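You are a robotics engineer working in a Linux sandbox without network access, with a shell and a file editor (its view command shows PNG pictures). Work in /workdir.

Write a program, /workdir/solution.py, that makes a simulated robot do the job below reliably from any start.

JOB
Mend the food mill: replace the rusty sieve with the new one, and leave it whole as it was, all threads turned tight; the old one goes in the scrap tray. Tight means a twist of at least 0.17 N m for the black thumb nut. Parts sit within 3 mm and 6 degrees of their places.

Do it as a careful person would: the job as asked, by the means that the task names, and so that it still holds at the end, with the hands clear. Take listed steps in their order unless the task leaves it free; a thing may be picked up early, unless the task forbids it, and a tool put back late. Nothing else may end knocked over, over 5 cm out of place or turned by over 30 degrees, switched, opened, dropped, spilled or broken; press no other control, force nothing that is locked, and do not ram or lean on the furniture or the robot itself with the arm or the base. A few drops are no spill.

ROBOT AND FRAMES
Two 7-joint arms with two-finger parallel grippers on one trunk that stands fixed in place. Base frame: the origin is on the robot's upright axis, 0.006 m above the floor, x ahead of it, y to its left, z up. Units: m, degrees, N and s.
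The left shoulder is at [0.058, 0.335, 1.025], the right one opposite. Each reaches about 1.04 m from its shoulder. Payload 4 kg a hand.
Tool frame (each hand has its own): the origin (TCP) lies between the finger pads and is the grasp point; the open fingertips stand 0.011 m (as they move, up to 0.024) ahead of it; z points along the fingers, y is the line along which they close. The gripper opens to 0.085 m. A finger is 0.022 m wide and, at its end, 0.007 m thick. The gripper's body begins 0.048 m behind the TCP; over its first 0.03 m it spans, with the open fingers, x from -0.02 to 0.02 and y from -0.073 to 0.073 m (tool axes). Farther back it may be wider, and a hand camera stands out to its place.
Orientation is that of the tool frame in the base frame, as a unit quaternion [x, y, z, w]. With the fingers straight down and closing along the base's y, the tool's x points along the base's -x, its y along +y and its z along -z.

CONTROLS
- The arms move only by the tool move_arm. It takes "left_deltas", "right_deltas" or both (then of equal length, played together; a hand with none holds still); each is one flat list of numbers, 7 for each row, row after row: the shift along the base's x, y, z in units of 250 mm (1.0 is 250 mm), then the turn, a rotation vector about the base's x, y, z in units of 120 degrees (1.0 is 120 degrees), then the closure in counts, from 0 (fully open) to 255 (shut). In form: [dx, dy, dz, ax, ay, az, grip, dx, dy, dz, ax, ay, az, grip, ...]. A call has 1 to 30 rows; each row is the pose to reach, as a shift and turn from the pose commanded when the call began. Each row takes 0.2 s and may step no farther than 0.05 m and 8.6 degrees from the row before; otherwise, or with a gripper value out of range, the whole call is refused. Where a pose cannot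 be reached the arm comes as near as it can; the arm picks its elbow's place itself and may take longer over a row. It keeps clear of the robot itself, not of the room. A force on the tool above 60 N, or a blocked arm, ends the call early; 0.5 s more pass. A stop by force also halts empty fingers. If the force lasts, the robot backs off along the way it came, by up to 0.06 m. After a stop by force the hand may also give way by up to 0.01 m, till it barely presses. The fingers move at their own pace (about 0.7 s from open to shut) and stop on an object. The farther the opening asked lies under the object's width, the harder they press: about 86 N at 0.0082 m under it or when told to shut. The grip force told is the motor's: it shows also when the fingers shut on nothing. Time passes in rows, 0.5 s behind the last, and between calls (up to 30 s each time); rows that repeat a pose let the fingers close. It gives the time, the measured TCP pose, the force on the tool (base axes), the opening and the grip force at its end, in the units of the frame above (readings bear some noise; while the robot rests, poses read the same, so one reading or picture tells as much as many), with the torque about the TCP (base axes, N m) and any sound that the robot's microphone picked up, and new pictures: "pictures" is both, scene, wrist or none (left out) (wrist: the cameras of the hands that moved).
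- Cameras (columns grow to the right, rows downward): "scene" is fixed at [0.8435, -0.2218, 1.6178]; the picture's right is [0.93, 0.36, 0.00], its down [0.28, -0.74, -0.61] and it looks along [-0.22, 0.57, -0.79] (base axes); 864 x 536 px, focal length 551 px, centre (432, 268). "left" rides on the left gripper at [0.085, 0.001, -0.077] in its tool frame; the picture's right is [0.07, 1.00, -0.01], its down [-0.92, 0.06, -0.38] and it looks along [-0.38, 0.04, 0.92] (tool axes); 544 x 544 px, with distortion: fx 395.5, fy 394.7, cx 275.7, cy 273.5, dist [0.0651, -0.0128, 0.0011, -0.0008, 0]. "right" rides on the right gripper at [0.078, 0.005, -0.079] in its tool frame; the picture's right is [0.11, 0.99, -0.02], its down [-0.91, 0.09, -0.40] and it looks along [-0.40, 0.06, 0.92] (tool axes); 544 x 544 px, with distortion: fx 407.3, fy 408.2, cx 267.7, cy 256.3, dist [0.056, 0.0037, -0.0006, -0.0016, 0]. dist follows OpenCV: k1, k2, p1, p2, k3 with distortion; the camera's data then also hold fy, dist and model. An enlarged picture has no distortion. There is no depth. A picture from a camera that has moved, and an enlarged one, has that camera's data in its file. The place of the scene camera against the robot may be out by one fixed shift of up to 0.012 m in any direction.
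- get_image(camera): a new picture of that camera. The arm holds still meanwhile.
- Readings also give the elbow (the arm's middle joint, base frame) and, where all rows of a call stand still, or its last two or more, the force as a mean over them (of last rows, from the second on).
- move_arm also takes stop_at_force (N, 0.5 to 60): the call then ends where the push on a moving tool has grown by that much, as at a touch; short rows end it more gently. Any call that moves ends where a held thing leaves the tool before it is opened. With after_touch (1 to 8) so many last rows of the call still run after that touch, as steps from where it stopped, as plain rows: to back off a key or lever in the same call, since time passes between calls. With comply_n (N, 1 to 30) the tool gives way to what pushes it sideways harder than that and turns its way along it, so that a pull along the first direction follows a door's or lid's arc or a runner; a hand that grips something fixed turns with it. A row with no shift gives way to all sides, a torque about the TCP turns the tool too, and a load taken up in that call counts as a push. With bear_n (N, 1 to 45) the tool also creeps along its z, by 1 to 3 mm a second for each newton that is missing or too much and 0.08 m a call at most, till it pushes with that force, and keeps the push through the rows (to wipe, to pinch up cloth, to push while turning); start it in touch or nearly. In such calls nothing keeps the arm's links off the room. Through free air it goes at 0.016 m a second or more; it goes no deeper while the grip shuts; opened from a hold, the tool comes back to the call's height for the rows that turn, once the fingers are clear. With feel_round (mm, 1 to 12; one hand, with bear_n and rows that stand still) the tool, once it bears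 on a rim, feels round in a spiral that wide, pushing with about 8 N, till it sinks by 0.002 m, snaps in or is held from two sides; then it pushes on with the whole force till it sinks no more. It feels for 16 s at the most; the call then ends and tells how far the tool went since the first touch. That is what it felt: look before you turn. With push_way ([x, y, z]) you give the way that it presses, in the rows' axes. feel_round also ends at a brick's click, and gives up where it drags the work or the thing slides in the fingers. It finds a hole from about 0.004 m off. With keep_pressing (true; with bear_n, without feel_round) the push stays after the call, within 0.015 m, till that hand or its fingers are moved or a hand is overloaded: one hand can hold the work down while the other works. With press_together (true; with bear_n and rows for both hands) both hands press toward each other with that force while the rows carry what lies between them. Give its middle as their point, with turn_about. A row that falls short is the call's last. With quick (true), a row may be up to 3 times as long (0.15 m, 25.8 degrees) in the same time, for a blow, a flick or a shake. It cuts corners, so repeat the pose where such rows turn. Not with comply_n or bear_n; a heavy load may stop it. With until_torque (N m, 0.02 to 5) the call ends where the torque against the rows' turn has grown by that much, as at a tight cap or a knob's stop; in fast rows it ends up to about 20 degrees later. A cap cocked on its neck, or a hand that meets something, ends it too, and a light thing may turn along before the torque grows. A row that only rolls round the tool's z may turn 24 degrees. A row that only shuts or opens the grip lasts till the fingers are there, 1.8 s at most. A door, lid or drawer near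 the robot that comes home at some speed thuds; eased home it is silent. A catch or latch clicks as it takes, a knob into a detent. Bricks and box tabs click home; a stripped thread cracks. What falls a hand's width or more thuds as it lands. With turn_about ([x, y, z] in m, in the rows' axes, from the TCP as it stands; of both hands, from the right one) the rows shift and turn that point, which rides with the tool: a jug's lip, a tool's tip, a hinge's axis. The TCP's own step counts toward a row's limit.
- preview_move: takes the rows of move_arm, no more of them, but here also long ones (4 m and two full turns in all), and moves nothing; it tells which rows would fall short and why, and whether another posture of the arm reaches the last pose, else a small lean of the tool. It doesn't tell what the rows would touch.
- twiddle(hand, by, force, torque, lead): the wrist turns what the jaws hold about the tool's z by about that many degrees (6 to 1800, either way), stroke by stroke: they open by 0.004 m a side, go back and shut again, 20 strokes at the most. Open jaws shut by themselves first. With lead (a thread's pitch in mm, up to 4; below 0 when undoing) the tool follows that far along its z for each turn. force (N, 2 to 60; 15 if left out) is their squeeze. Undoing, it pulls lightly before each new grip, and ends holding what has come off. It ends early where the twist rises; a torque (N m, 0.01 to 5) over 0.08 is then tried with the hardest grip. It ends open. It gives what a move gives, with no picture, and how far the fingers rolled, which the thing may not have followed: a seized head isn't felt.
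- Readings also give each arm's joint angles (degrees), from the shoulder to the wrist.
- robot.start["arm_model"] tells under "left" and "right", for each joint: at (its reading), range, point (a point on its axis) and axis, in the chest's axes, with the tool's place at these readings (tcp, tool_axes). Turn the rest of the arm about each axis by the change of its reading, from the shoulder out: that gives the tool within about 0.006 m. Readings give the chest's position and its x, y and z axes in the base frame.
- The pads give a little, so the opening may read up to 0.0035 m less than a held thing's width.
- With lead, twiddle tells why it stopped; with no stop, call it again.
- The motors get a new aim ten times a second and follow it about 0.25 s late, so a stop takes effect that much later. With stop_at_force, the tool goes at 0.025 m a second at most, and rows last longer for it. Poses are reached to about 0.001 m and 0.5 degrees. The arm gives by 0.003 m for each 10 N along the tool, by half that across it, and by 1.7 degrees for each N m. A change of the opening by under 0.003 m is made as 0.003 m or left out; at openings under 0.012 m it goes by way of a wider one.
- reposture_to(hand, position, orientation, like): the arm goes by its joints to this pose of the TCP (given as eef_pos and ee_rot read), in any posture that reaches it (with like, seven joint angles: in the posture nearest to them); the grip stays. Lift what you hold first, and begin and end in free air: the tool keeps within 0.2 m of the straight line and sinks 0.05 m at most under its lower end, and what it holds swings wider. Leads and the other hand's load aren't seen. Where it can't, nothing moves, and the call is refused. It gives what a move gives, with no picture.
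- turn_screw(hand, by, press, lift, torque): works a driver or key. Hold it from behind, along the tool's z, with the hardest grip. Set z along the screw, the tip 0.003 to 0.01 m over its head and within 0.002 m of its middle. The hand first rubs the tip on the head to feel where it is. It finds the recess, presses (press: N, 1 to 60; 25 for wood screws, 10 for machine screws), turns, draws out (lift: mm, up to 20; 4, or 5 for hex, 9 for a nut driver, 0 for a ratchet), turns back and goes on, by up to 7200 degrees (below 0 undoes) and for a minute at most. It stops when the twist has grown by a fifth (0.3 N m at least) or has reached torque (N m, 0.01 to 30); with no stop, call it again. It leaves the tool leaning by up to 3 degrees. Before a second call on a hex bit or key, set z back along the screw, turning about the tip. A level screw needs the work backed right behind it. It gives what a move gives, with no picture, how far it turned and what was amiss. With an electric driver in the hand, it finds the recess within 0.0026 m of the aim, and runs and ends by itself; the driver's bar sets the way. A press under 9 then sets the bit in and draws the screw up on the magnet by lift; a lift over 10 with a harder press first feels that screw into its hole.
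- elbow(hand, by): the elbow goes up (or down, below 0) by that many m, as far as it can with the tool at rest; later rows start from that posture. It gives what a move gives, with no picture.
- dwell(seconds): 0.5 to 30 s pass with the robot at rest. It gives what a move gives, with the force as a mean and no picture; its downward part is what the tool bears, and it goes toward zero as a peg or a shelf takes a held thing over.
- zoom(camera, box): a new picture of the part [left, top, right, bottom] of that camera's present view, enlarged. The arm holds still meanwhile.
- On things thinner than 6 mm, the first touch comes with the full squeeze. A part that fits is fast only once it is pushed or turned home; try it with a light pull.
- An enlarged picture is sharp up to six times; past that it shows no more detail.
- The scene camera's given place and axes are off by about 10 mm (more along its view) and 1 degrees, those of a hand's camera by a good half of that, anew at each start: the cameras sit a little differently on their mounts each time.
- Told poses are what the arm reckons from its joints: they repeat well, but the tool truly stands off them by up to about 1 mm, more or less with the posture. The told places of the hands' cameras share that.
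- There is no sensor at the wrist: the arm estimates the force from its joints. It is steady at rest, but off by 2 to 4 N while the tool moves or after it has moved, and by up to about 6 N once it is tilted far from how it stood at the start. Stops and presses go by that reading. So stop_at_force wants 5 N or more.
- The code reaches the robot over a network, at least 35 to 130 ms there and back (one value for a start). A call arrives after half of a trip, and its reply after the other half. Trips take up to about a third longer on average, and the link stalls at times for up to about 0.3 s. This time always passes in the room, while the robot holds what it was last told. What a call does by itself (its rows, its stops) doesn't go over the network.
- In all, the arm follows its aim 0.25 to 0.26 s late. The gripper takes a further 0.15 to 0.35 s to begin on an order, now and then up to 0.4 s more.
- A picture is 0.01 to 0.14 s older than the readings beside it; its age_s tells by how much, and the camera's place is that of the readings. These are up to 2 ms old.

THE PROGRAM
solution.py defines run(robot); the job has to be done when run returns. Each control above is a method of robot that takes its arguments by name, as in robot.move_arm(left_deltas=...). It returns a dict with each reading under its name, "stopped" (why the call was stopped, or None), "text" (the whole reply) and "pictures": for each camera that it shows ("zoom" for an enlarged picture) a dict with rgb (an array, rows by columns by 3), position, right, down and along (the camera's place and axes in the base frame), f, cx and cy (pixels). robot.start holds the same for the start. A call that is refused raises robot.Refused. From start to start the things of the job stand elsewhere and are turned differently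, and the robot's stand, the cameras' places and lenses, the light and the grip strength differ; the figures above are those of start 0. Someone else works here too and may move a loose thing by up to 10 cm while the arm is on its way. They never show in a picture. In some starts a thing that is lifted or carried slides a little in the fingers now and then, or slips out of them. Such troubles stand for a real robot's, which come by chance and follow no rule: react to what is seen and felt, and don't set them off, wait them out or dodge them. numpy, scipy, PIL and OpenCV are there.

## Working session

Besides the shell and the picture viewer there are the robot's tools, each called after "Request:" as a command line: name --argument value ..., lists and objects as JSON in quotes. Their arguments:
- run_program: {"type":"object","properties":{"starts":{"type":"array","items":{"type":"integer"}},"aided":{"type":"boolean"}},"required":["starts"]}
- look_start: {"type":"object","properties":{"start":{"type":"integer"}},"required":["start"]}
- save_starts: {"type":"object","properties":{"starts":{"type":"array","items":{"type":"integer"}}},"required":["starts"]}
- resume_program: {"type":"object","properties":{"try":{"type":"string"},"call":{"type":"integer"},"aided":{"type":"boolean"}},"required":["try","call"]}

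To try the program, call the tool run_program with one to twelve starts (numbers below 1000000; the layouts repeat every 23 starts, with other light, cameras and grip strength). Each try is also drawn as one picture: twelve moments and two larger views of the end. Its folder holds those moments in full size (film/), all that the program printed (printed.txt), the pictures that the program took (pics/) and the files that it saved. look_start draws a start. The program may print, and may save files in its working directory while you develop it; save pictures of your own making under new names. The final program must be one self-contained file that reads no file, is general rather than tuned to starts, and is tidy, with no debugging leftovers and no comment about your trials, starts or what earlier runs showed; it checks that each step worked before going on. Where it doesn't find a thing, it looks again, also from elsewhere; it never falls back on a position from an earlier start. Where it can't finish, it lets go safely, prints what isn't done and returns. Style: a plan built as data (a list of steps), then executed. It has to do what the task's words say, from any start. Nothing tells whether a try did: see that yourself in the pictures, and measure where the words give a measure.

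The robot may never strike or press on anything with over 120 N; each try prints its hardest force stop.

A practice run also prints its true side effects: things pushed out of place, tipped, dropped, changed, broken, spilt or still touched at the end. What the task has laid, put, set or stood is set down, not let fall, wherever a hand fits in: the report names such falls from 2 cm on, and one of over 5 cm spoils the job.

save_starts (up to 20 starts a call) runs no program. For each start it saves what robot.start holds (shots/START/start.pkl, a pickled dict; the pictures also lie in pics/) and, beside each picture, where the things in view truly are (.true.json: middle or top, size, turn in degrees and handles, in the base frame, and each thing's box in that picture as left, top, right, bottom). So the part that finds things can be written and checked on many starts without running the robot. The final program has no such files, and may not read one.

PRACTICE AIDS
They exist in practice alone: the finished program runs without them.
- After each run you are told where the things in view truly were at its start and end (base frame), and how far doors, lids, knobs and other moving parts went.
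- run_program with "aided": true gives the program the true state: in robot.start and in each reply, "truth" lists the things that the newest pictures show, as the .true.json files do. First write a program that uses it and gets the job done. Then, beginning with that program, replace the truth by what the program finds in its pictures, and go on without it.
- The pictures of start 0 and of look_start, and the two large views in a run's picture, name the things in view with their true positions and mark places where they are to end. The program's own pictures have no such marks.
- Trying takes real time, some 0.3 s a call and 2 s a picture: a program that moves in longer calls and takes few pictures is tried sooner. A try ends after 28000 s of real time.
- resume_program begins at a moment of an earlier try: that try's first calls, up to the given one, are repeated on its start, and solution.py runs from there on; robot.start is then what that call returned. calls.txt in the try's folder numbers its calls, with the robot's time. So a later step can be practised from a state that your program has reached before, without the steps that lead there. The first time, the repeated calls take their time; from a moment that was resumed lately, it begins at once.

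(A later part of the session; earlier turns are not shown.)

```bash
cd /workdir && cat src/a_geom.py src/b_models.py src/c_view.py
```

```text
"""Mend the food mill: swap its rusty sieve for the new one and screw it together again.

The crank is a tight push fit on the paddle's shaft and holds the bridge captive, so these
three are lifted out and put back as one unit, called the works below. Things are found by
fitting the edges of simple models to the pictures of the hand's camera.
"""
import dataclasses
import functools
import itertools

import cv2
import numpy as np
from scipy import ndimage
from scipy.optimize import least_squares
from scipy.spatial import ConvexHull, cKDTree
from scipy.spatial.transform import Rotation

EX, EY, UP = np.eye(3)


class Trouble(Exception):
    """A step did not work out."""


# ---------------------------------------------------------------------------------- geometry

def unit(v):
    return v / np.maximum(np.linalg.norm(v, axis=-1, keepdims=True), 1e-12)


def wrap(angle, period=360.0):
    return (angle + period / 2) % period - period / 2


def bearing(v):
    return np.degrees(np.arctan2(v[1], v[0]))


def toward(angle):
    return np.array([np.cos(np.radians(angle)), np.sin(np.radians(angle)), 0.0])


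def at_height(point, z):
    return np.array([point[0], point[1], z])


def apart(a, b):
    """Distance as seen from above."""
    return np.linalg.norm(np.asarray(a)[..., :2] - np.asarray(b)[..., :2], axis=-1)


def turn(vector):
    return Rotation.from_rotvec(vector, degrees=True).as_matrix()


def turn_between(start, end):
    return Rotation.from_matrix(end @ start.T).as_rotvec(degrees=True)


def angle_between(a, b):
    return np.degrees(np.arccos(np.clip(unit(a) @ unit(b), -1, 1)))


def swing(a, b):
    """The least turn that takes direction a to direction b."""
    return turn(unit(np.cross(a, b)) * angle_between(a, b))


class Pose:
    """A place p and axes R (as columns); calling it maps local points outward."""

    def __init__(self, p=(0, 0, 0), R=np.eye(3)):
        self.p, self.R = np.array(p, float), np.array(R, float)

    def __call__(self, points):
        return np.asarray(points) @ self.R.T + self.p

    def __mul__(self, other):
        return Pose(self(other.p), self.R @ other.R)

    def inverse(self):
        return Pose(-self.R.T @ self.p, self.R.T)

    def moved(self, shift=(0, 0, 0), vector=None):
        return Pose(self.p + shift, self.R if vector is None else turn(vector) @ self.R)

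    @property
    def axis(self):
        return self.R[:, 2]

    @property
    def yaw(self):
        return bearing(self.R[:, 0])

    @property
    def tilt(self):
        return angle_between(self.axis, UP)


def upright(point, yaw=0.0):
    return Pose(point, turn(UP * yaw))


# ------------------------------------------------------------------------------------ shapes

def ring(radius, z, sides=36, x=0.0, y=0.0):
    a = np.arange(sides) * 2 * np.pi / sides
    return np.c_[x + radius * np.cos(a), y + radius * np.sin(a), np.full(sides, z)]


class Shape:
    """Points along the edges of a body, with the normals of the two faces that meet there."""

    def __init__(self, edges, spacing, planes=None, corners=None):
        rows = []
        for a, b, one, other, sharp in edges:
            count = max(1, round(np.linalg.norm(b - a) / spacing))
            for t in (np.arange(count) + 0.5) / count:
                rows.append(np.r_[a + t * (b - a), unit(b - a), one, other, sharp])
        rows = np.array(rows).reshape(-1, 13)
        self.points, self.tangents, self.one, self.other = np.split(rows[:, :12], 4, axis=1)
        self.sharp = rows[:, 12] > 0
        self.planes, self.corners = planes, corners

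    def surface(self):
        points = np.vstack(np.linspace(self.corners, self.corners.mean(0), 10))
        return points[np.unique(np.round(points / 0.01), axis=0, return_index=True)[1]]

    def facing(self, eye):
        """Which points lie on the outline or on a crease turned to the eye."""
        ray = eye - self.points
        one, other = (ray * self.one).sum(1) > 0, (ray * self.other).sum(1) > 0
        return (one ^ other) | (one & self.sharp)

    def hides(self, points, eye):
        if self.planes is None:
            return np.zeros(len(points), bool)
        normals, offsets = self.planes[:, :3], self.planes[:, 3] + 0.0001
        here, there = points @ normals.T + offsets, eye @ normals.T + offsets
        crossing = here / np.where(here == there, 1e-12, here - there)
        enter = np.where(here > there, crossing, 0).max(1)
        leave = np.where(here < there, crossing, 1).min(1)
        return np.maximum(enter, 0) < leave


def solid(points, spacing=0.002, drawn=True):
    """The convex body round these points; one that is not drawn only hides others."""
    hull = ConvexHull(points)
    edges = []
    for i, neighbours in enumerate(hull.neighbors if drawn else []):
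        for k, j in enumerate(neighbours):
            one, other = hull.equations[i, :3], hull.equations[j, :3]
            if i < j and one @ other < 0.99999:
                a, b = hull.points[np.delete(hull.simplices[i], k)]
                edges.append((a, b, one, other, one @ other < 0.93))
    planes = np.unique(hull.equations.round(6) + 0.0, axis=0)
    return Shape(edges, spacing, planes, hull.points[hull.vertices])


def lathe(profile, sides=36, x=0.0, y=0.0, **options):
    return solid(np.vstack([ring(r, z, sides, x, y) for r, z in profile]), **options)


def block(xs, ys, zs, **options):
    return solid(np.array(list(itertools.product(xs, ys, zs))), **options)


def loops(*polygons, spacing=0.004):
    """Closed lines that show from every side."""
    return Shape([(a, b, UP, -UP, True) for points in polygons
                  for a, b in zip(points, np.roll(points, -1, axis=0))], spacing,
                 corners=np.vstack(polygons))


class Funnel(Shape):
    """The wall of a bowl, which hides what is behind it."""

    def __init__(self, bottom, top):
        super().__init__([], 1, corners=np.vstack([ring(*bottom), ring(*top)]))
        self.bottom, self.top = bottom, top

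    def hides(self, points, eye):
        inside = []
        for z in (np.maximum(points[:, 2], self.bottom[1]), self.top[1]):
            along = (z - points[:, 2]) / (eye[2] - points[:, 2])
            where = points + along[:, None] * (eye - points)
            wall = np.interp(z, (self.bottom[1], self.top[1]), (self.bottom[0], self.top[0]))
            inside.append(np.hypot(where[:, 0], where[:, 1]) < wall)
        return (inside[0] != inside[1]) & (points[:, 2] < self.top[1] - 0.001)


class Body:
    """Shapes at a pose, enlarged by a factor."""

    def __init__(self, shapes, pose, size=1.0):
        self.shapes, self.pose, self.size = shapes, pose, size

    def outward(self, points):
        return self.pose(np.asarray(points) * self.size)

    def inward(self, points):
        return (points - self.pose.p) @ self.pose.R / self.size

    def hides(self, points, eye):
        points, eye = self.inward(points), self.inward(eye)
        return np.any([shape.hides(points, eye) for shape in self.shapes], axis=0)

    def surface(self):
        """Points all over the body, about a centimetre apart."""
        return self.outward(np.vstack([shape.surface for shape in self.shapes]))

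    def edges(self, eye, others):
        """Local points and tangents of the edges that show from the eye."""
        facing = [(s, s.facing(self.inward(eye))) for s in self.shapes]
        points = np.vstack([s.points[keep] for s, keep in facing])
        tangents = np.vstack([s.tangents[keep] for s, keep in facing])
        hidden = np.any([other.hides(self.outward(points), eye) for other in others], axis=0)
        return points[~hidden], tangents[~hidden]


# ------------------------------------------------------------------------------------ models

def line(a, b, count=12):
    return np.linspace(a, b, count)


def rounded_square(half, radius, z):
    angles = [quarter + a for quarter in range(0, 360, 90) for a in (0, 30, 60, 90)]
    return np.array([toward(i // 4 * 90 + 45) * (half - radius) * 2 ** 0.5 + toward(a) * radius
                     + UP * z for i, a in enumerate(angles)])


@dataclasses.dataclass(eq=False)
class Kind:
    """What a sort of thing looks like and where it is held, at a size of one."""
    shapes: list
    period: float            # the turn after which it looks the same; 0 if it is round
    marks: dict              # colour: points that show it
    foot: float = 0.0        # height of its underside over its origin
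    grip: float = 0.0        # height to which the fingertips come down
    width: float = 0.0       # between the pads


# The bowl, bridge and crank share an origin: on the table under the axis of the whole mill.
RIM, SIEVE_SEAT, NUT_SEAT, STUD_OUT, STUD_TOP = 0.08, 0.02, 0.0905, 0.105, 0.101
PITCH, THREAD = 0.00125, 0.006

BOWL = Kind(
    [loops(ring(0.088, RIM, 96), ring(0.094, RIM, 96)), Funnel((0.055, 0.02), (0.088, RIM)),
     block((-0.21, -0.119), (-0.012, 0.012), (0.072, 0.098), drawn=False),
     block((-0.12, -0.096), (-0.01, 0.01), (0.074, 0.08), drawn=False),
     *(lathe([(0.008, 0), (0.008, 0.04)], 8, *toward(a)[:2] * 0.1, drawn=False)
       for a in (60, 180, 300))],
    360, {"red": line((-0.2, 0, 0.087), (-0.128, 0, 0.083))})
STUD = Kind([lathe([(0.003, RIM), (0.003, 0.1), (0.0022, STUD_TOP)], 20, spacing=0.001)], 0, {})
BRIDGE = Kind(
    [block((-0.0108, 0.0108), (-0.1192, 0.1192), (RIM, 0.09), spacing=0.003),
     loops(*(ring(0.0045, 0.09, 24, y=side * STUD_OUT) for side in (1, -1)))],
    180, {"blue": np.vstack([line((0, side * 0.03, 0.088), (0, side * 0.088, 0.088), 8)
                             for side in (1, -1)])}, foot=0.022)
CRANK = Kind(
    [lathe([(0.012, 0.092), (0.012, 0.112), (0.01, 0.114)]),
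     lathe([(0.006, 0.095), (0.0115, 0.103), (0.0115, 0.1275), (0.006, 0.1336)], x=0.06),
     block((0, 0.066), (-0.0066, 0.0066), (0.092, 0.095)),
     lathe([(0.048, 0.023), (0.048, 0.045)], 16, drawn=False),
     lathe([(0.014, 0.023), (0.014, 0.055), (0.009, 0.079)], 12, drawn=False)],
    360, {"red": line((0.06, 0, 0.11), (0.06, 0, 0.13), 4)}, foot=0.022, grip=0.0955, width=0.024)
NUT = Kind(
    [lathe([(0.013, 0), (0.013, 0.018), (0.011, 0.02)], 10, spacing=0.0015)],
    36, {}, grip=0.0035, width=0.0255)
SIEVE = Kind(
    [lathe([(0.0522, 0), (0.0522, 0.002)], 72, spacing=0.004),
     lathe([(0.006, 0.002), (0.006, 0.022), (0.0042, 0.0235)], 24)],
    0, {"dotted": np.vstack([ring(0.025, 0.002, 10), ring(0.04, 0.002, 16)])},
    grip=0.006, width=0.012)
RUSTY_SIEVE = dataclasses.replace(SIEVE, marks={"rust": SIEVE.marks["dotted"]})
TRAY = Kind(
    [loops(rounded_square(0.0775, 0.012, 0.022))],
    90, {"green": np.vstack([ring(0.03, 0.004, 6), ring(0.06, 0.004, 12)])})
TRAY_FLOOR = 0.004


class Thing(Body):
    """A part of the job; its pose is None till it has been seen."""

    def __init__(self, name, kind, pose=None, size=1.0):
        super().__init__(kind.shapes, pose, size)
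        self.name, self.kind = name, kind
        self.visible = self.share = 0.0

    def at(self, pose, size=None):
        return Thing(self.name, self.kind, pose, size or self.size)

    @property
    def middle(self):
        return self.outward(UP * self.kind.grip)


def fingertip(opening):
    """How far the fingertips stand ahead of the TCP."""
    return np.interp(opening, (0, 0.025, 0.05, 0.07, 0.085), (0.0242, 0.0237, 0.021, 0.016, 0.011))


def fingers(tool, opening):
    """Both fingers with their links, a little stouter than they are."""
    tip, shapes = fingertip(opening), []
    for side in (1, -1):
        for levels in ([(0.0125, 0.009, 0.001), (0.0125, 0.015, -0.011), (0.0125, 0.017, -0.04)],
                       [(0.015, 0.017, -0.038), (0.02, 0.035, -0.048), (0.02, 0.04, -0.075)]):
            shapes.append(solid(np.array([
                (x, side * (opening / 2 + y), tip + z) for half, thick, z in levels
                for x in (-half, half) for y in (-0.0005, thick)]), drawn=False))
    return Body(shapes, tool)


# ---------------------------------------------------------------------------------- pictures

def disc(radius):
    return cv2.getStructuringElement(cv2.MORPH_ELLIPSE, (2 * radius + 1,) * 2)


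def told_camera(picture):
    axes = np.array([picture["right"], picture["down"], picture["along"]], float).T
    return Pose(picture["position"], Rotation.from_matrix(axes).as_matrix())


class View:
    """An undistorted picture; `error` is the camera's true pose relative to its told one."""

    def __init__(self, picture, error=Pose(), hand=()):
        self.rgb, self.f = picture["rgb"], picture["f"]
        self.centre = np.array([picture["cx"], picture["cy"]]) - 0.5
        self.told, self.error, self.hand = told_camera(picture), error, list(hand)

    @property
    def camera(self):
        return self.told * self.error

    def tones(self):
        """Colours on a scale that gives dark and bright edges a like strength."""
        return np.log(cv2.GaussianBlur(self.rgb.astype(np.float32), (0, 0), 0.8) + 60)

    def slopes(self):
        return [cv2.Scharr(self.tones, -1, dx, 1 - dx, scale=1 / 32) for dx in (1, 0)]

    def grain(self):
        return max(0.002, float(np.median(np.linalg.norm(np.dstack(self.slopes), axis=2))))

    @functools.lru_cache(maxsize=6)
    def edge_maps(self, blur):
        """For each of twelve directions, how well an edge across it shows near each pixel."""
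        gx, gy = self.slopes
        xx, xy, yy = (gx * gx).sum(2), (gx * gy).sum(2), (gy * gy).sum(2)
        strength = np.sqrt(np.hypot(xx - yy, 2 * xy))
        direction = np.arctan2(2 * xy, xx - yy) / 2
        crest = (strength / (cv2.dilate(strength, np.ones((3, 3))) + 1e-6)) ** 2
        worth = crest * strength ** 2 / (strength ** 2 + (6 * self.grain) ** 2)
        maps = [worth * np.cos(direction - np.float32(k * np.pi / 12)) ** 16 for k in range(12)]
        return np.array([cv2.GaussianBlur(cv2.dilate(m, disc(blur)), (0, 0), 0.4 + blur / 2)
                         for m in maps])

    def colours(self):
        """For each colour that marks a thing, how well each pixel shows it."""
        red, green, blue = np.log(np.exp(self.tones) - 50).transpose(2, 0, 1)
        ramps = {"red": (red - green, 0.55, 0.85), "blue": (blue - red, -0.1, 0.25),
                 "green": (green - np.maximum(red, blue), 0.05, 0.2),
                 "rust": (np.minimum(2 * (red - green), red - blue), 0.6, 1.0),
                 "dotted": (self.edge_maps(2).max(0), 0.3, 0.7)}
        return {name: np.clip((value - low) / (high - low), 0, 1)
                for name, (value, low, high) in ramps.items()}

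    def mask(self, bodies):
        """The pixels that these bodies cover."""
        mask = np.zeros(self.rgb.shape[:2], np.uint8)
        for body in bodies:
            for shape in body.shapes:
                pixels = np.clip(self.project(body.outward(shape.corners)), -2e4, 2e4)
                cv2.fillConvexPoly(mask, cv2.convexHull(pixels.astype(np.int32)), 1)
        return mask > 0

    def covered(self):
        return self.mask(self.hand)

    def sample(self, maps, pixels, unseen, *layer):
        """The values of a map at these pixels, and `unseen` where the picture does not tell."""
        u, v = (np.clip(pixels[..., k] + 0.5, 0, self.rgb.shape[1 - k] - 1).astype(int)
                for k in (0, 1))
        return np.where(self.within(pixels) & ~self.covered[v, u], maps[(*layer, v, u)], unseen)

    def project(self, points, camera=None):
        camera = camera or self.camera
        local = (points - camera.p) @ camera.R
        return self.centre + self.f * local[..., :2] / np.maximum(local[..., 2:], 1e-3)

    def ray(self, pixels):
        flat = (np.asarray(pixels, float) - self.centre) / self.f
        return unit(np.concatenate([flat, np.ones_like(flat[..., :1])], -1) @ self.camera.R.T)

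    def on_level(self, pixels, z):
        ray, eye = self.ray(pixels), self.camera.p
        return eye + ray * (z - eye[2]) / np.minimum(ray[..., 2:], -1e-3)

    def within(self, pixels, margin=2):
        u, v, (rows, columns) = pixels[..., 0], pixels[..., 1], self.rgb.shape[:2]
        return (u >= margin) & (v >= margin) & (u < columns - 1 - margin) & (v < rows - 1 - margin)

    def normals(self, points, tangents, camera=None):
        along = unit(self.project(points + 0.0002 * tangents, camera) - self.project(points, camera))
        return np.stack([along[..., 1], -along[..., 0]], axis=-1)

    def crossings(self, pixels, normals, span):
        """Offsets and worths of the edges met along each normal, within span pixels."""
        steps = np.arange(-span - 0.5, span + 0.75, 0.5)
        grid = (pixels[:, None] + steps[:, None] * normals[:, None]).astype(np.float32)
        gx, gy = (cv2.remap(g, grid, None, cv2.INTER_CUBIC) for g in self.slopes)
        light = np.exp(cv2.remap(self.tones, grid, None, cv2.INTER_CUBIC))
        nx, ny = normals[:, None, :1], normals[:, None, 1:]
        across = np.linalg.norm(gx * nx + gy * ny, axis=2)[:, 1:-1]
        aslant = np.linalg.norm(gx * ny - gy * nx, axis=2)[:, 1:-1]
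        linear = np.linalg.norm((gx * nx + gy * ny) * light, axis=2)
        before, here, after = linear[:, :-2], linear[:, 1:-1], linear[:, 2:]
        peak = ((here > before) & (here >= after) & (across > 2.5 * self.grain)
                & (aslant < 0.3 * across + self.grain))
        bend = np.minimum(before - 2 * here + after, -1e-9)
        offsets = steps[1:-1] + np.clip(0.25 * (before - after) / bend, -0.25, 0.25)
        return offsets, peak * across / (across + 10 * self.grain)


def fit(views, build, spreads, spans=(6, 3, 2), behind=(), calibrate=False):
    """Move the bodies that build(x) gives till their edges lie on those of the pictures.

    x starts at zero and is expected to stay within about `spreads`. With calibrate, its last
    six values correct the camera's pose. Returns x and, for each body, how many of its edge
    points should show and the share of them that the pictures confirm.
    """
    spreads = np.array(spreads, float)

    def state(x):
        change = Pose().moved(x[-6:-3], x[-3:]) if calibrate else Pose()
        return build(x), [view.camera * change for view in views]

    def match(x, span):
        bodies, cameras = state(x)
        matches = []
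        for (i, view), (j, body) in itertools.product(enumerate(views), enumerate(bodies)):
            local, tangents = body.edges(cameras[i].p, [*bodies, *behind, *view.hand])
            pixels = view.project(body.outward(local), cameras[i])
            keep = view.within(pixels, 3)
            if keep.any():
                local, pixels, tangents = local[keep], pixels[keep], tangents[keep]
                normals = view.normals(body.outward(local), tangents @ body.pose.R.T, cameras[i])
                matches.append((i, j, local, pixels, normals, *view.crossings(pixels, normals, span)))
        return matches

    def travel(x, matches):
        bodies, cameras = state(x)
        return np.concatenate([
            ((views[i].project(bodies[j].outward(local), cameras[i]) - pixels) * normals).sum(1)
            for i, j, local, pixels, normals, _, _ in matches])

    x = np.zeros(len(spreads))
    for span in spans:
        matches = match(x, span)
        if not matches:
            break
        offsets, worths = (np.vstack([m[k] for m in matches]) for k in (5, 6))
        rates = np.array([travel(x + 0.01 * step, matches) for step in np.diag(spreads)]).T / 0.01
        rows, change = np.arange(len(offsets)), np.zeros(len(x))
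        for width in span * np.array([0.7, 0.6, 0.5, 0.4, 0.35, 0.3]):
            weights = worths * np.exp(-0.5 * ((offsets - (rates @ change)[:, None]) / width) ** 2)
            best = weights.argmax(1)
            weighted = rates.T * weights[rows, best] * 0.15 / width ** 2
            change = np.linalg.solve(weighted @ rates + np.eye(len(x)),
                                     weighted @ offsets[rows, best] - x / spreads)
        x = x + change * spreads
    confirmed, visible = np.zeros((2, len(build(x))))
    for _, j, _, _, _, offsets, worths in match(x, 2):
        confirmed[j] += ((worths > 0) & (np.abs(offsets) < 1.1)).any(1).sum()
        visible[j] += len(offsets)
    return x, visible, confirmed / np.maximum(visible, 12)
```

```bash
cd /workdir && cat src/d_find.py src/e_table.py src/f_arm.py
```

```text
def steps_within(span, step):
    count = int(np.ceil(span / step))
    return np.linspace(-span, span, 2 * count + 1)


def regrouped(things, pivot, shift=(0, 0, 0), vector=(0, 0, 0), growth=0.0):
    """The things turned and enlarged about the pivot as one, then shifted."""
    R = turn(vector)
    return [thing.at(Pose(pivot + shift + R @ (thing.pose.p - pivot) * (1 + growth),
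                          R @ thing.pose.R), thing.size * (1 + growth)) for thing in things]


def outline(things, eye, behind=()):
    """Points and tangents of the edges that show from the eye."""
    edges = [thing.edges(eye, [*things, *behind]) for thing in things]
    return (np.vstack([thing.outward(points) for thing, (points, _) in zip(things, edges)]),
            np.vstack([tangents @ thing.pose.R.T for thing, (_, tangents) in zip(things, edges)]))


def centre_of(thing):
    return thing.outward(thing.shapes[0].points.mean(0))


def colour_match(view, things, shifts=np.zeros((1, 3))):
    """How well the marks of the things show their colours, for each shift."""
    matches = [view.sample(view.colours[colour], view.project(thing.outward(points) + shifts[:, None]),
                           0.3).mean(1)
               for thing in things for colour, points in thing.kind.marks.items()]
    return np.prod(np.array(matches) + 0.02, axis=0) ** (1 / len(matches)) if matches else 1.0


def search(view, things, radius, twist=0.0, growth=0.0, behind=(), axis=UP, count=1):
    """Try a group of things on a grid of shifts across the axis, turns about it and sizes.

    Returns the likeliest groups, each narrowed down on ever finer grids.
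    """
    pivot, eye = centre_of(things[0]), view.camera.p
    extent = np.linalg.norm(outline(things, eye)[0] - pivot, axis=1).max()
    pixel = np.linalg.norm(pivot - eye) / view.f
    step = max(1.5 * pixel, min(radius / 5, extent / 5, 0.009))
    across = np.linalg.svd([axis])[2][1:]
    grid = np.array(list(itertools.product(steps_within(radius, step), repeat=2)))
    shifts = grid[np.hypot(*grid.T) <= radius + step / 2] @ across
    angles, factors = steps_within(twist, np.degrees(step / extent)), steps_within(growth, step / extent)
    maps = view.edge_maps(int(np.ceil(0.6 * step / pixel)))
    scores = np.zeros((len(angles), len(factors), len(shifts)))
    for rows, angle in zip(scores, angles):
        group = regrouped(things, pivot, vector=axis * angle)
        points, tangents = outline(group, eye, behind if radius < 0.03 else ())
        if len(points):
            few = np.linspace(0, len(points) - 1, 40 + 30 * len(things)).astype(int)
            layers = np.round(bearing(view.normals(points[few], tangents[few]).T) / 15) % 12
            for row, factor in zip(rows, factors):
                places = points[few] + (points[few] - pivot) * factor + shifts[:, None]
                row[:] = view.sample(maps, view.project(places), 0.2, layers.astype(int)).mean(1)
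            rows *= 0.1 + colour_match(view, group, shifts)
    found = []
    for _ in range(count):
        a, f, s = np.unravel_index(scores.argmax(), scores.shape)
        group = regrouped(things, pivot, shifts[s], axis * angles[a], factors[f])
        if step > 2.5 * pixel:
            slack = 2 * step / extent
            group, = search(view, group, 2 * step, min(twist, np.degrees(slack)),
                            min(growth, 1.5 * slack), behind, axis)
        found.append(group)
        scores[..., np.linalg.norm(shifts - shifts[s], axis=1) < extent / 2] = 0
    return found


def freedom(shift=0.0, rise=0.0, tilt=0.0, twist=0.0, growth=0.0):
    return np.array([shift, shift, rise, tilt, tilt, twist, growth])


def refine(views, things, together, each=None, behind=(), calibrate=False, spans=(4, 2, 2)):
    """Fit things that may move as one group and, within it, each by itself.

    Returns them at their new poses, each with the share of its edges that was confirmed.
    """
    spreads = np.array([together, *(each or [freedom()] * len(things))])
    free, pivot = spreads > 0, centre_of(things[0])

    def build(x):
        values = np.zeros(spreads.shape)
        values[free] = x[:free.sum()]
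        whole, *own = values
        parts = [regrouped([thing], centre_of(thing), v[:3], v[3:6], v[6])[0]
                 for thing, v in zip(things, own)]
        return regrouped(parts, pivot, whole[:3], whole[3:6], whole[6])

    camera = [0.005] * 3 + [0.5] * 3 if calibrate else []
    x, counts, shares = fit(views, build, [*spreads[free], *camera], spans, behind, calibrate)
    for view in views if calibrate else ():
        view.error = view.error * Pose().moved(x[-6:-3], x[-3:])
    fitted = build(x)
    for thing, count, share in zip(fitted, counts, shares):
        thing.visible, thing.share = count, share
    return fitted


def credit(things):
    return np.average([thing.share for thing in things],
                      weights=[thing.visible + 1e-6 for thing in things])


def locate(view, things, radius, twist=0.0, growth=0.0, behind=(), each=None):
    """The group of things as it stands within radius of where it is expected, or None."""
    together = freedom(shift=0.003, twist=3 * (twist > 0), growth=0.02 * (growth > 0))
    count, least_colour = (1, 0.2) if radius < 0.05 else (3, 0.5)
    groups = search(view, things, radius, twist, growth, behind, count=count)
    groups = [refine([view], group, together, each, behind) for group in groups
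              if colour_match(view, group) > least_colour]
    return max((group for group in groups if credit(group) > 0.5), key=credit, default=None)


def calibrate(views, sightings):
    """Find how the hand's camera truly sits, from one group of things sighted in each view."""
    first = sightings[0][0]
    group = [thing.at(upright(first.pose.p, first.pose.yaw)) for thing in sightings[0]]
    pivot, keys = centre_of(first), ring(0.09, RIM, 8)
    pixels = [view.project(seen[0].outward(keys)) for view, seen in zip(views, sightings)]
    spreads = np.r_[freedom(0.03, 0.03, 0, 5, 0.1), [0.006] * 3, [0.6] * 3]

    def state(x):
        x = x * spreads
        return regrouped(group, pivot, x[:3], x[3:6], x[6]), Pose().moved(x[7:10], x[10:])

    def misfit(x):
        things, error = state(x)
        return np.r_[x, np.ravel([view.project(things[0].outward(keys), view.told * error)
                                  for view in views]) - np.ravel(pixels)]

    things, error = state(least_squares(misfit, np.zeros(len(spreads))).x)
    for view in views:
        view.error = error
    return things


class Table:
    """A map of where the table's top has been seen to be bare."""

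    CELL = 0.005

    def __init__(self, middle):
        offsets = steps_within(0.8, self.CELL)
        self.cells = middle + np.dstack([*np.meshgrid(offsets, offsets, indexing="ij"),
                                         np.zeros((len(offsets),) * 2)])
        self.height, self.bare = middle[2], np.zeros(self.cells.shape[:2], bool)

    def update(self, view, seeds=None):
        """Take as bare the smooth, light patches of the picture that lie on known table."""
        slope = np.linalg.norm(np.dstack(view.slopes), axis=2)
        sharp = cv2.morphologyEx(slope, cv2.MORPH_TOPHAT, np.ones((9, 9)))
        pixels, known = view.project(self.cells), self.bare if seeds is None else seeds
        light = np.exp(view.tones).mean(2) - 60
        usual = view.sample(light, pixels[known], 0)
        if not usual.any():
            return
        smooth = (sharp < 0.006 + 2.5 * view.grain) & (light > 0.35 * np.median(usual[usual > 0]))
        cores, count = ndimage.label(cv2.erode((smooth & ~view.covered).astype(np.uint8), disc(4)))
        labels = view.sample(cv2.dilate(cores.astype(np.int16), disc(5)), pixels, -1)
        seen = labels >= 0
        votes = np.bincount(labels[known & (labels > 0)], minlength=count + 1)
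        sizes = np.bincount(labels[seen], minlength=count + 1)
        table = votes > (np.maximum(0.4 * sizes, 20) if seeds is None else votes.max() - 1)
        self.bare[seen] = table[labels[seen]]

    def margin(self, points):
        """How far the table is bare round these points."""
        index = np.round((points - self.cells[0, 0])[..., :2] / self.CELL).astype(int)
        index = np.clip(index, 0, len(self.bare) - 1)
        return ndimage.distance_transform_edt(self.bare)[tuple(index.T)] * self.CELL


# --------------------------------------------------------------------------------------- arm

UPPER_ARM, FOREARM, HAND, REACH, WIDEST = 0.4208, 0.3143, 0.3095, 0.723, 0.085


def pointing(heading, lean):
    """The tool's axes with the camera toward the heading, and the fingers leaning that way."""
    return turn(UP * heading) @ turn(-EY * lean) @ np.diag([1.0, -1.0, -1.0])


def between(start, end, share):
    return start.moved((end.p - start.p) * share, turn_between(start.R, end.R) * share)


def at_level(pose, other):
    return Pose(at_height(pose.p, other.p[2]), pose.R)


def orbit(pose, point, angle, rise=0.0):
    """The pose turned about the upright through the point."""
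    return upright(point + UP * rise, angle) * pose.moved(-point)


class Arm:
    """One arm with its gripper and camera; `aim` is the pose that it was last told to take."""

    def __init__(self, robot, side):
        self.robot, self.side, self.reply = robot, side, robot.start
        self.sign = 1 if side == "left" else -1
        self.shoulder = np.array([0.06, 0.33 * self.sign, 1.025])
        self.aim, self.asked = self.pose, self.opening
        self.mount = self.pose.inverse() * told_camera(robot.start["pictures"][side])
        self.camera_error = Pose()

    def reading(self, name):
        return np.array(self.reply[f"{self.side}_{name}"], float)

    @property
    def pose(self):
        return Pose(self.reading("eef_pos"), Rotation.from_quat(self.reading("ee_rot")).as_matrix())

    @property
    def opening(self):
        return float(self.reading("width"))

    def outward(self, point):
        return bearing(point - self.shoulder)

    def spare_reach(self, tool):
        return REACH - np.linalg.norm(tool.p - HAND * tool.axis - self.shoulder)

    def send(self, poses, **options):
        """Go through the poses, one to a row. True if the arm was not stopped on the way."""
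        count = float(np.clip(255 * (1 - self.asked / WIDEST), 0, 255))
        for first in range(0, len(poses), 30):
            part = poses[first:first + 30]
            rows = [[*(pose.p - self.aim.p) / 0.25, *turn_between(self.aim.R, pose.R) / 120, count]
                    for pose in part]
            self.reply = self.robot.move_arm(**{f"{self.side}_deltas": np.ravel(rows).tolist()},
                                             **options)
            if "out of reach" in self.reply["text"]:
                self.aim = self.pose
                raise Trouble("a place is out of reach")
            if self.reply["stopped"]:
                self.aim = self.pose
                return False
            self.aim = part[-1]
        return True

    def grip(self, opening):
        if opening != self.asked:
            self.asked = opening
            self.send([self.aim])

    def move(self, *legs, pace=0.045):
        """Go through free air; each leg is a list of poses, eased into and out of."""
        poses = [self.aim]
        for leg in legs:
            way = [poses[-1], *leg]
            marks = np.cumsum([0] + [max(np.linalg.norm(b.p - a.p) / pace, 1e-6,
                                         np.linalg.norm(turn_between(a.R, b.R)) / 8.4)
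                                     for a, b in zip(way, leg)])
            strides = np.r_[0.4, np.ones(max(0, int(np.ceil(marks[-1] - 0.8)))), 0.4]
            if marks[-1] > 0.002:
                for at in np.interp(strides.cumsum() / strides.sum(), marks / marks[-1], range(len(way))):
                    i = min(int(at), len(leg) - 1)
                    poses.append(between(way[i], way[i + 1], at - i))
        if not self.send(poses[1:]):
            raise Trouble(f"the arm was stopped: {self.reply['stopped']}")

    def feel(self, goal, force=8):
        """Creep to the goal or to a touch. Returns how far above the goal the tool stays."""
        count = int(np.linalg.norm(goal.p - self.aim.p) / 0.003) + 1
        self.send([between(self.aim, goal, (i + 1) / count) for i in range(count)],
                  stop_at_force=force)
        return self.pose.p[2] - goal.p[2]

    def screw(self, point, angle, lead=0.0, pace=23, **options):
        """Turn about the upright through the point, rising by lead for each turn to the left."""
        if angle_between(self.aim.axis, -UP) > 0.5:
            pace = min(pace, 8.4)
        shares = np.linspace(0, 1, int(abs(angle) / pace) + 2)[1:]
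        return self.send([orbit(self.aim, point, angle * share, lead * angle / 360 * share)
                          for share in shares], **options)

    def reposture(self, tool):
        """Take the pose with the elbow straight above the line from shoulder to wrist."""
        wrist = tool.p - HAND * tool.axis - self.shoulder
        span, heading = min(np.linalg.norm(wrist), REACH), bearing(wrist)
        elbow = np.arccos((span ** 2 - UPPER_ARM ** 2 - FOREARM ** 2) / (2 * UPPER_ARM * FOREARM))
        lift = angle_between(wrist, UP) - np.degrees(np.arcsin(FOREARM * np.sin(elbow) / span))
        like = [-self.sign * heading, lift, 0, np.degrees(elbow), 0,
                tool.tilt - lift - np.degrees(elbow), -self.sign * wrap(tool.yaw - heading)]
        try:
            self.reply = self.robot.reposture_to(
                hand=self.side, position=tool.p.tolist(), like=np.array(like).tolist(),
                orientation=Rotation.from_matrix(tool.R).as_quat().tolist())
            self.aim = self.pose
        except self.robot.Refused:
            self.move(tool)

    def viewpoint(self, point, distance, swerve=0.0, lean=22):
        """The most upright pose in reach that has the point in the middle of the picture."""
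        for lean in range(lean, 65, 2):
            R = pointing(self.outward(point) + swerve, lean)
            tool = Pose(point - R @ self.mount(UP * distance), R)
            if self.spare_reach(tool) > 0.01:
                break
        return tool

    def view(self):
        rows, columns = self.robot.start["pictures"][self.side]["rgb"].shape[:2]
        reply = self.robot.zoom(camera=self.side, box=[0, 0, columns, rows])
        return View(reply["pictures"]["zoom"], self.camera_error, [fingers(self.pose, self.opening)])
```

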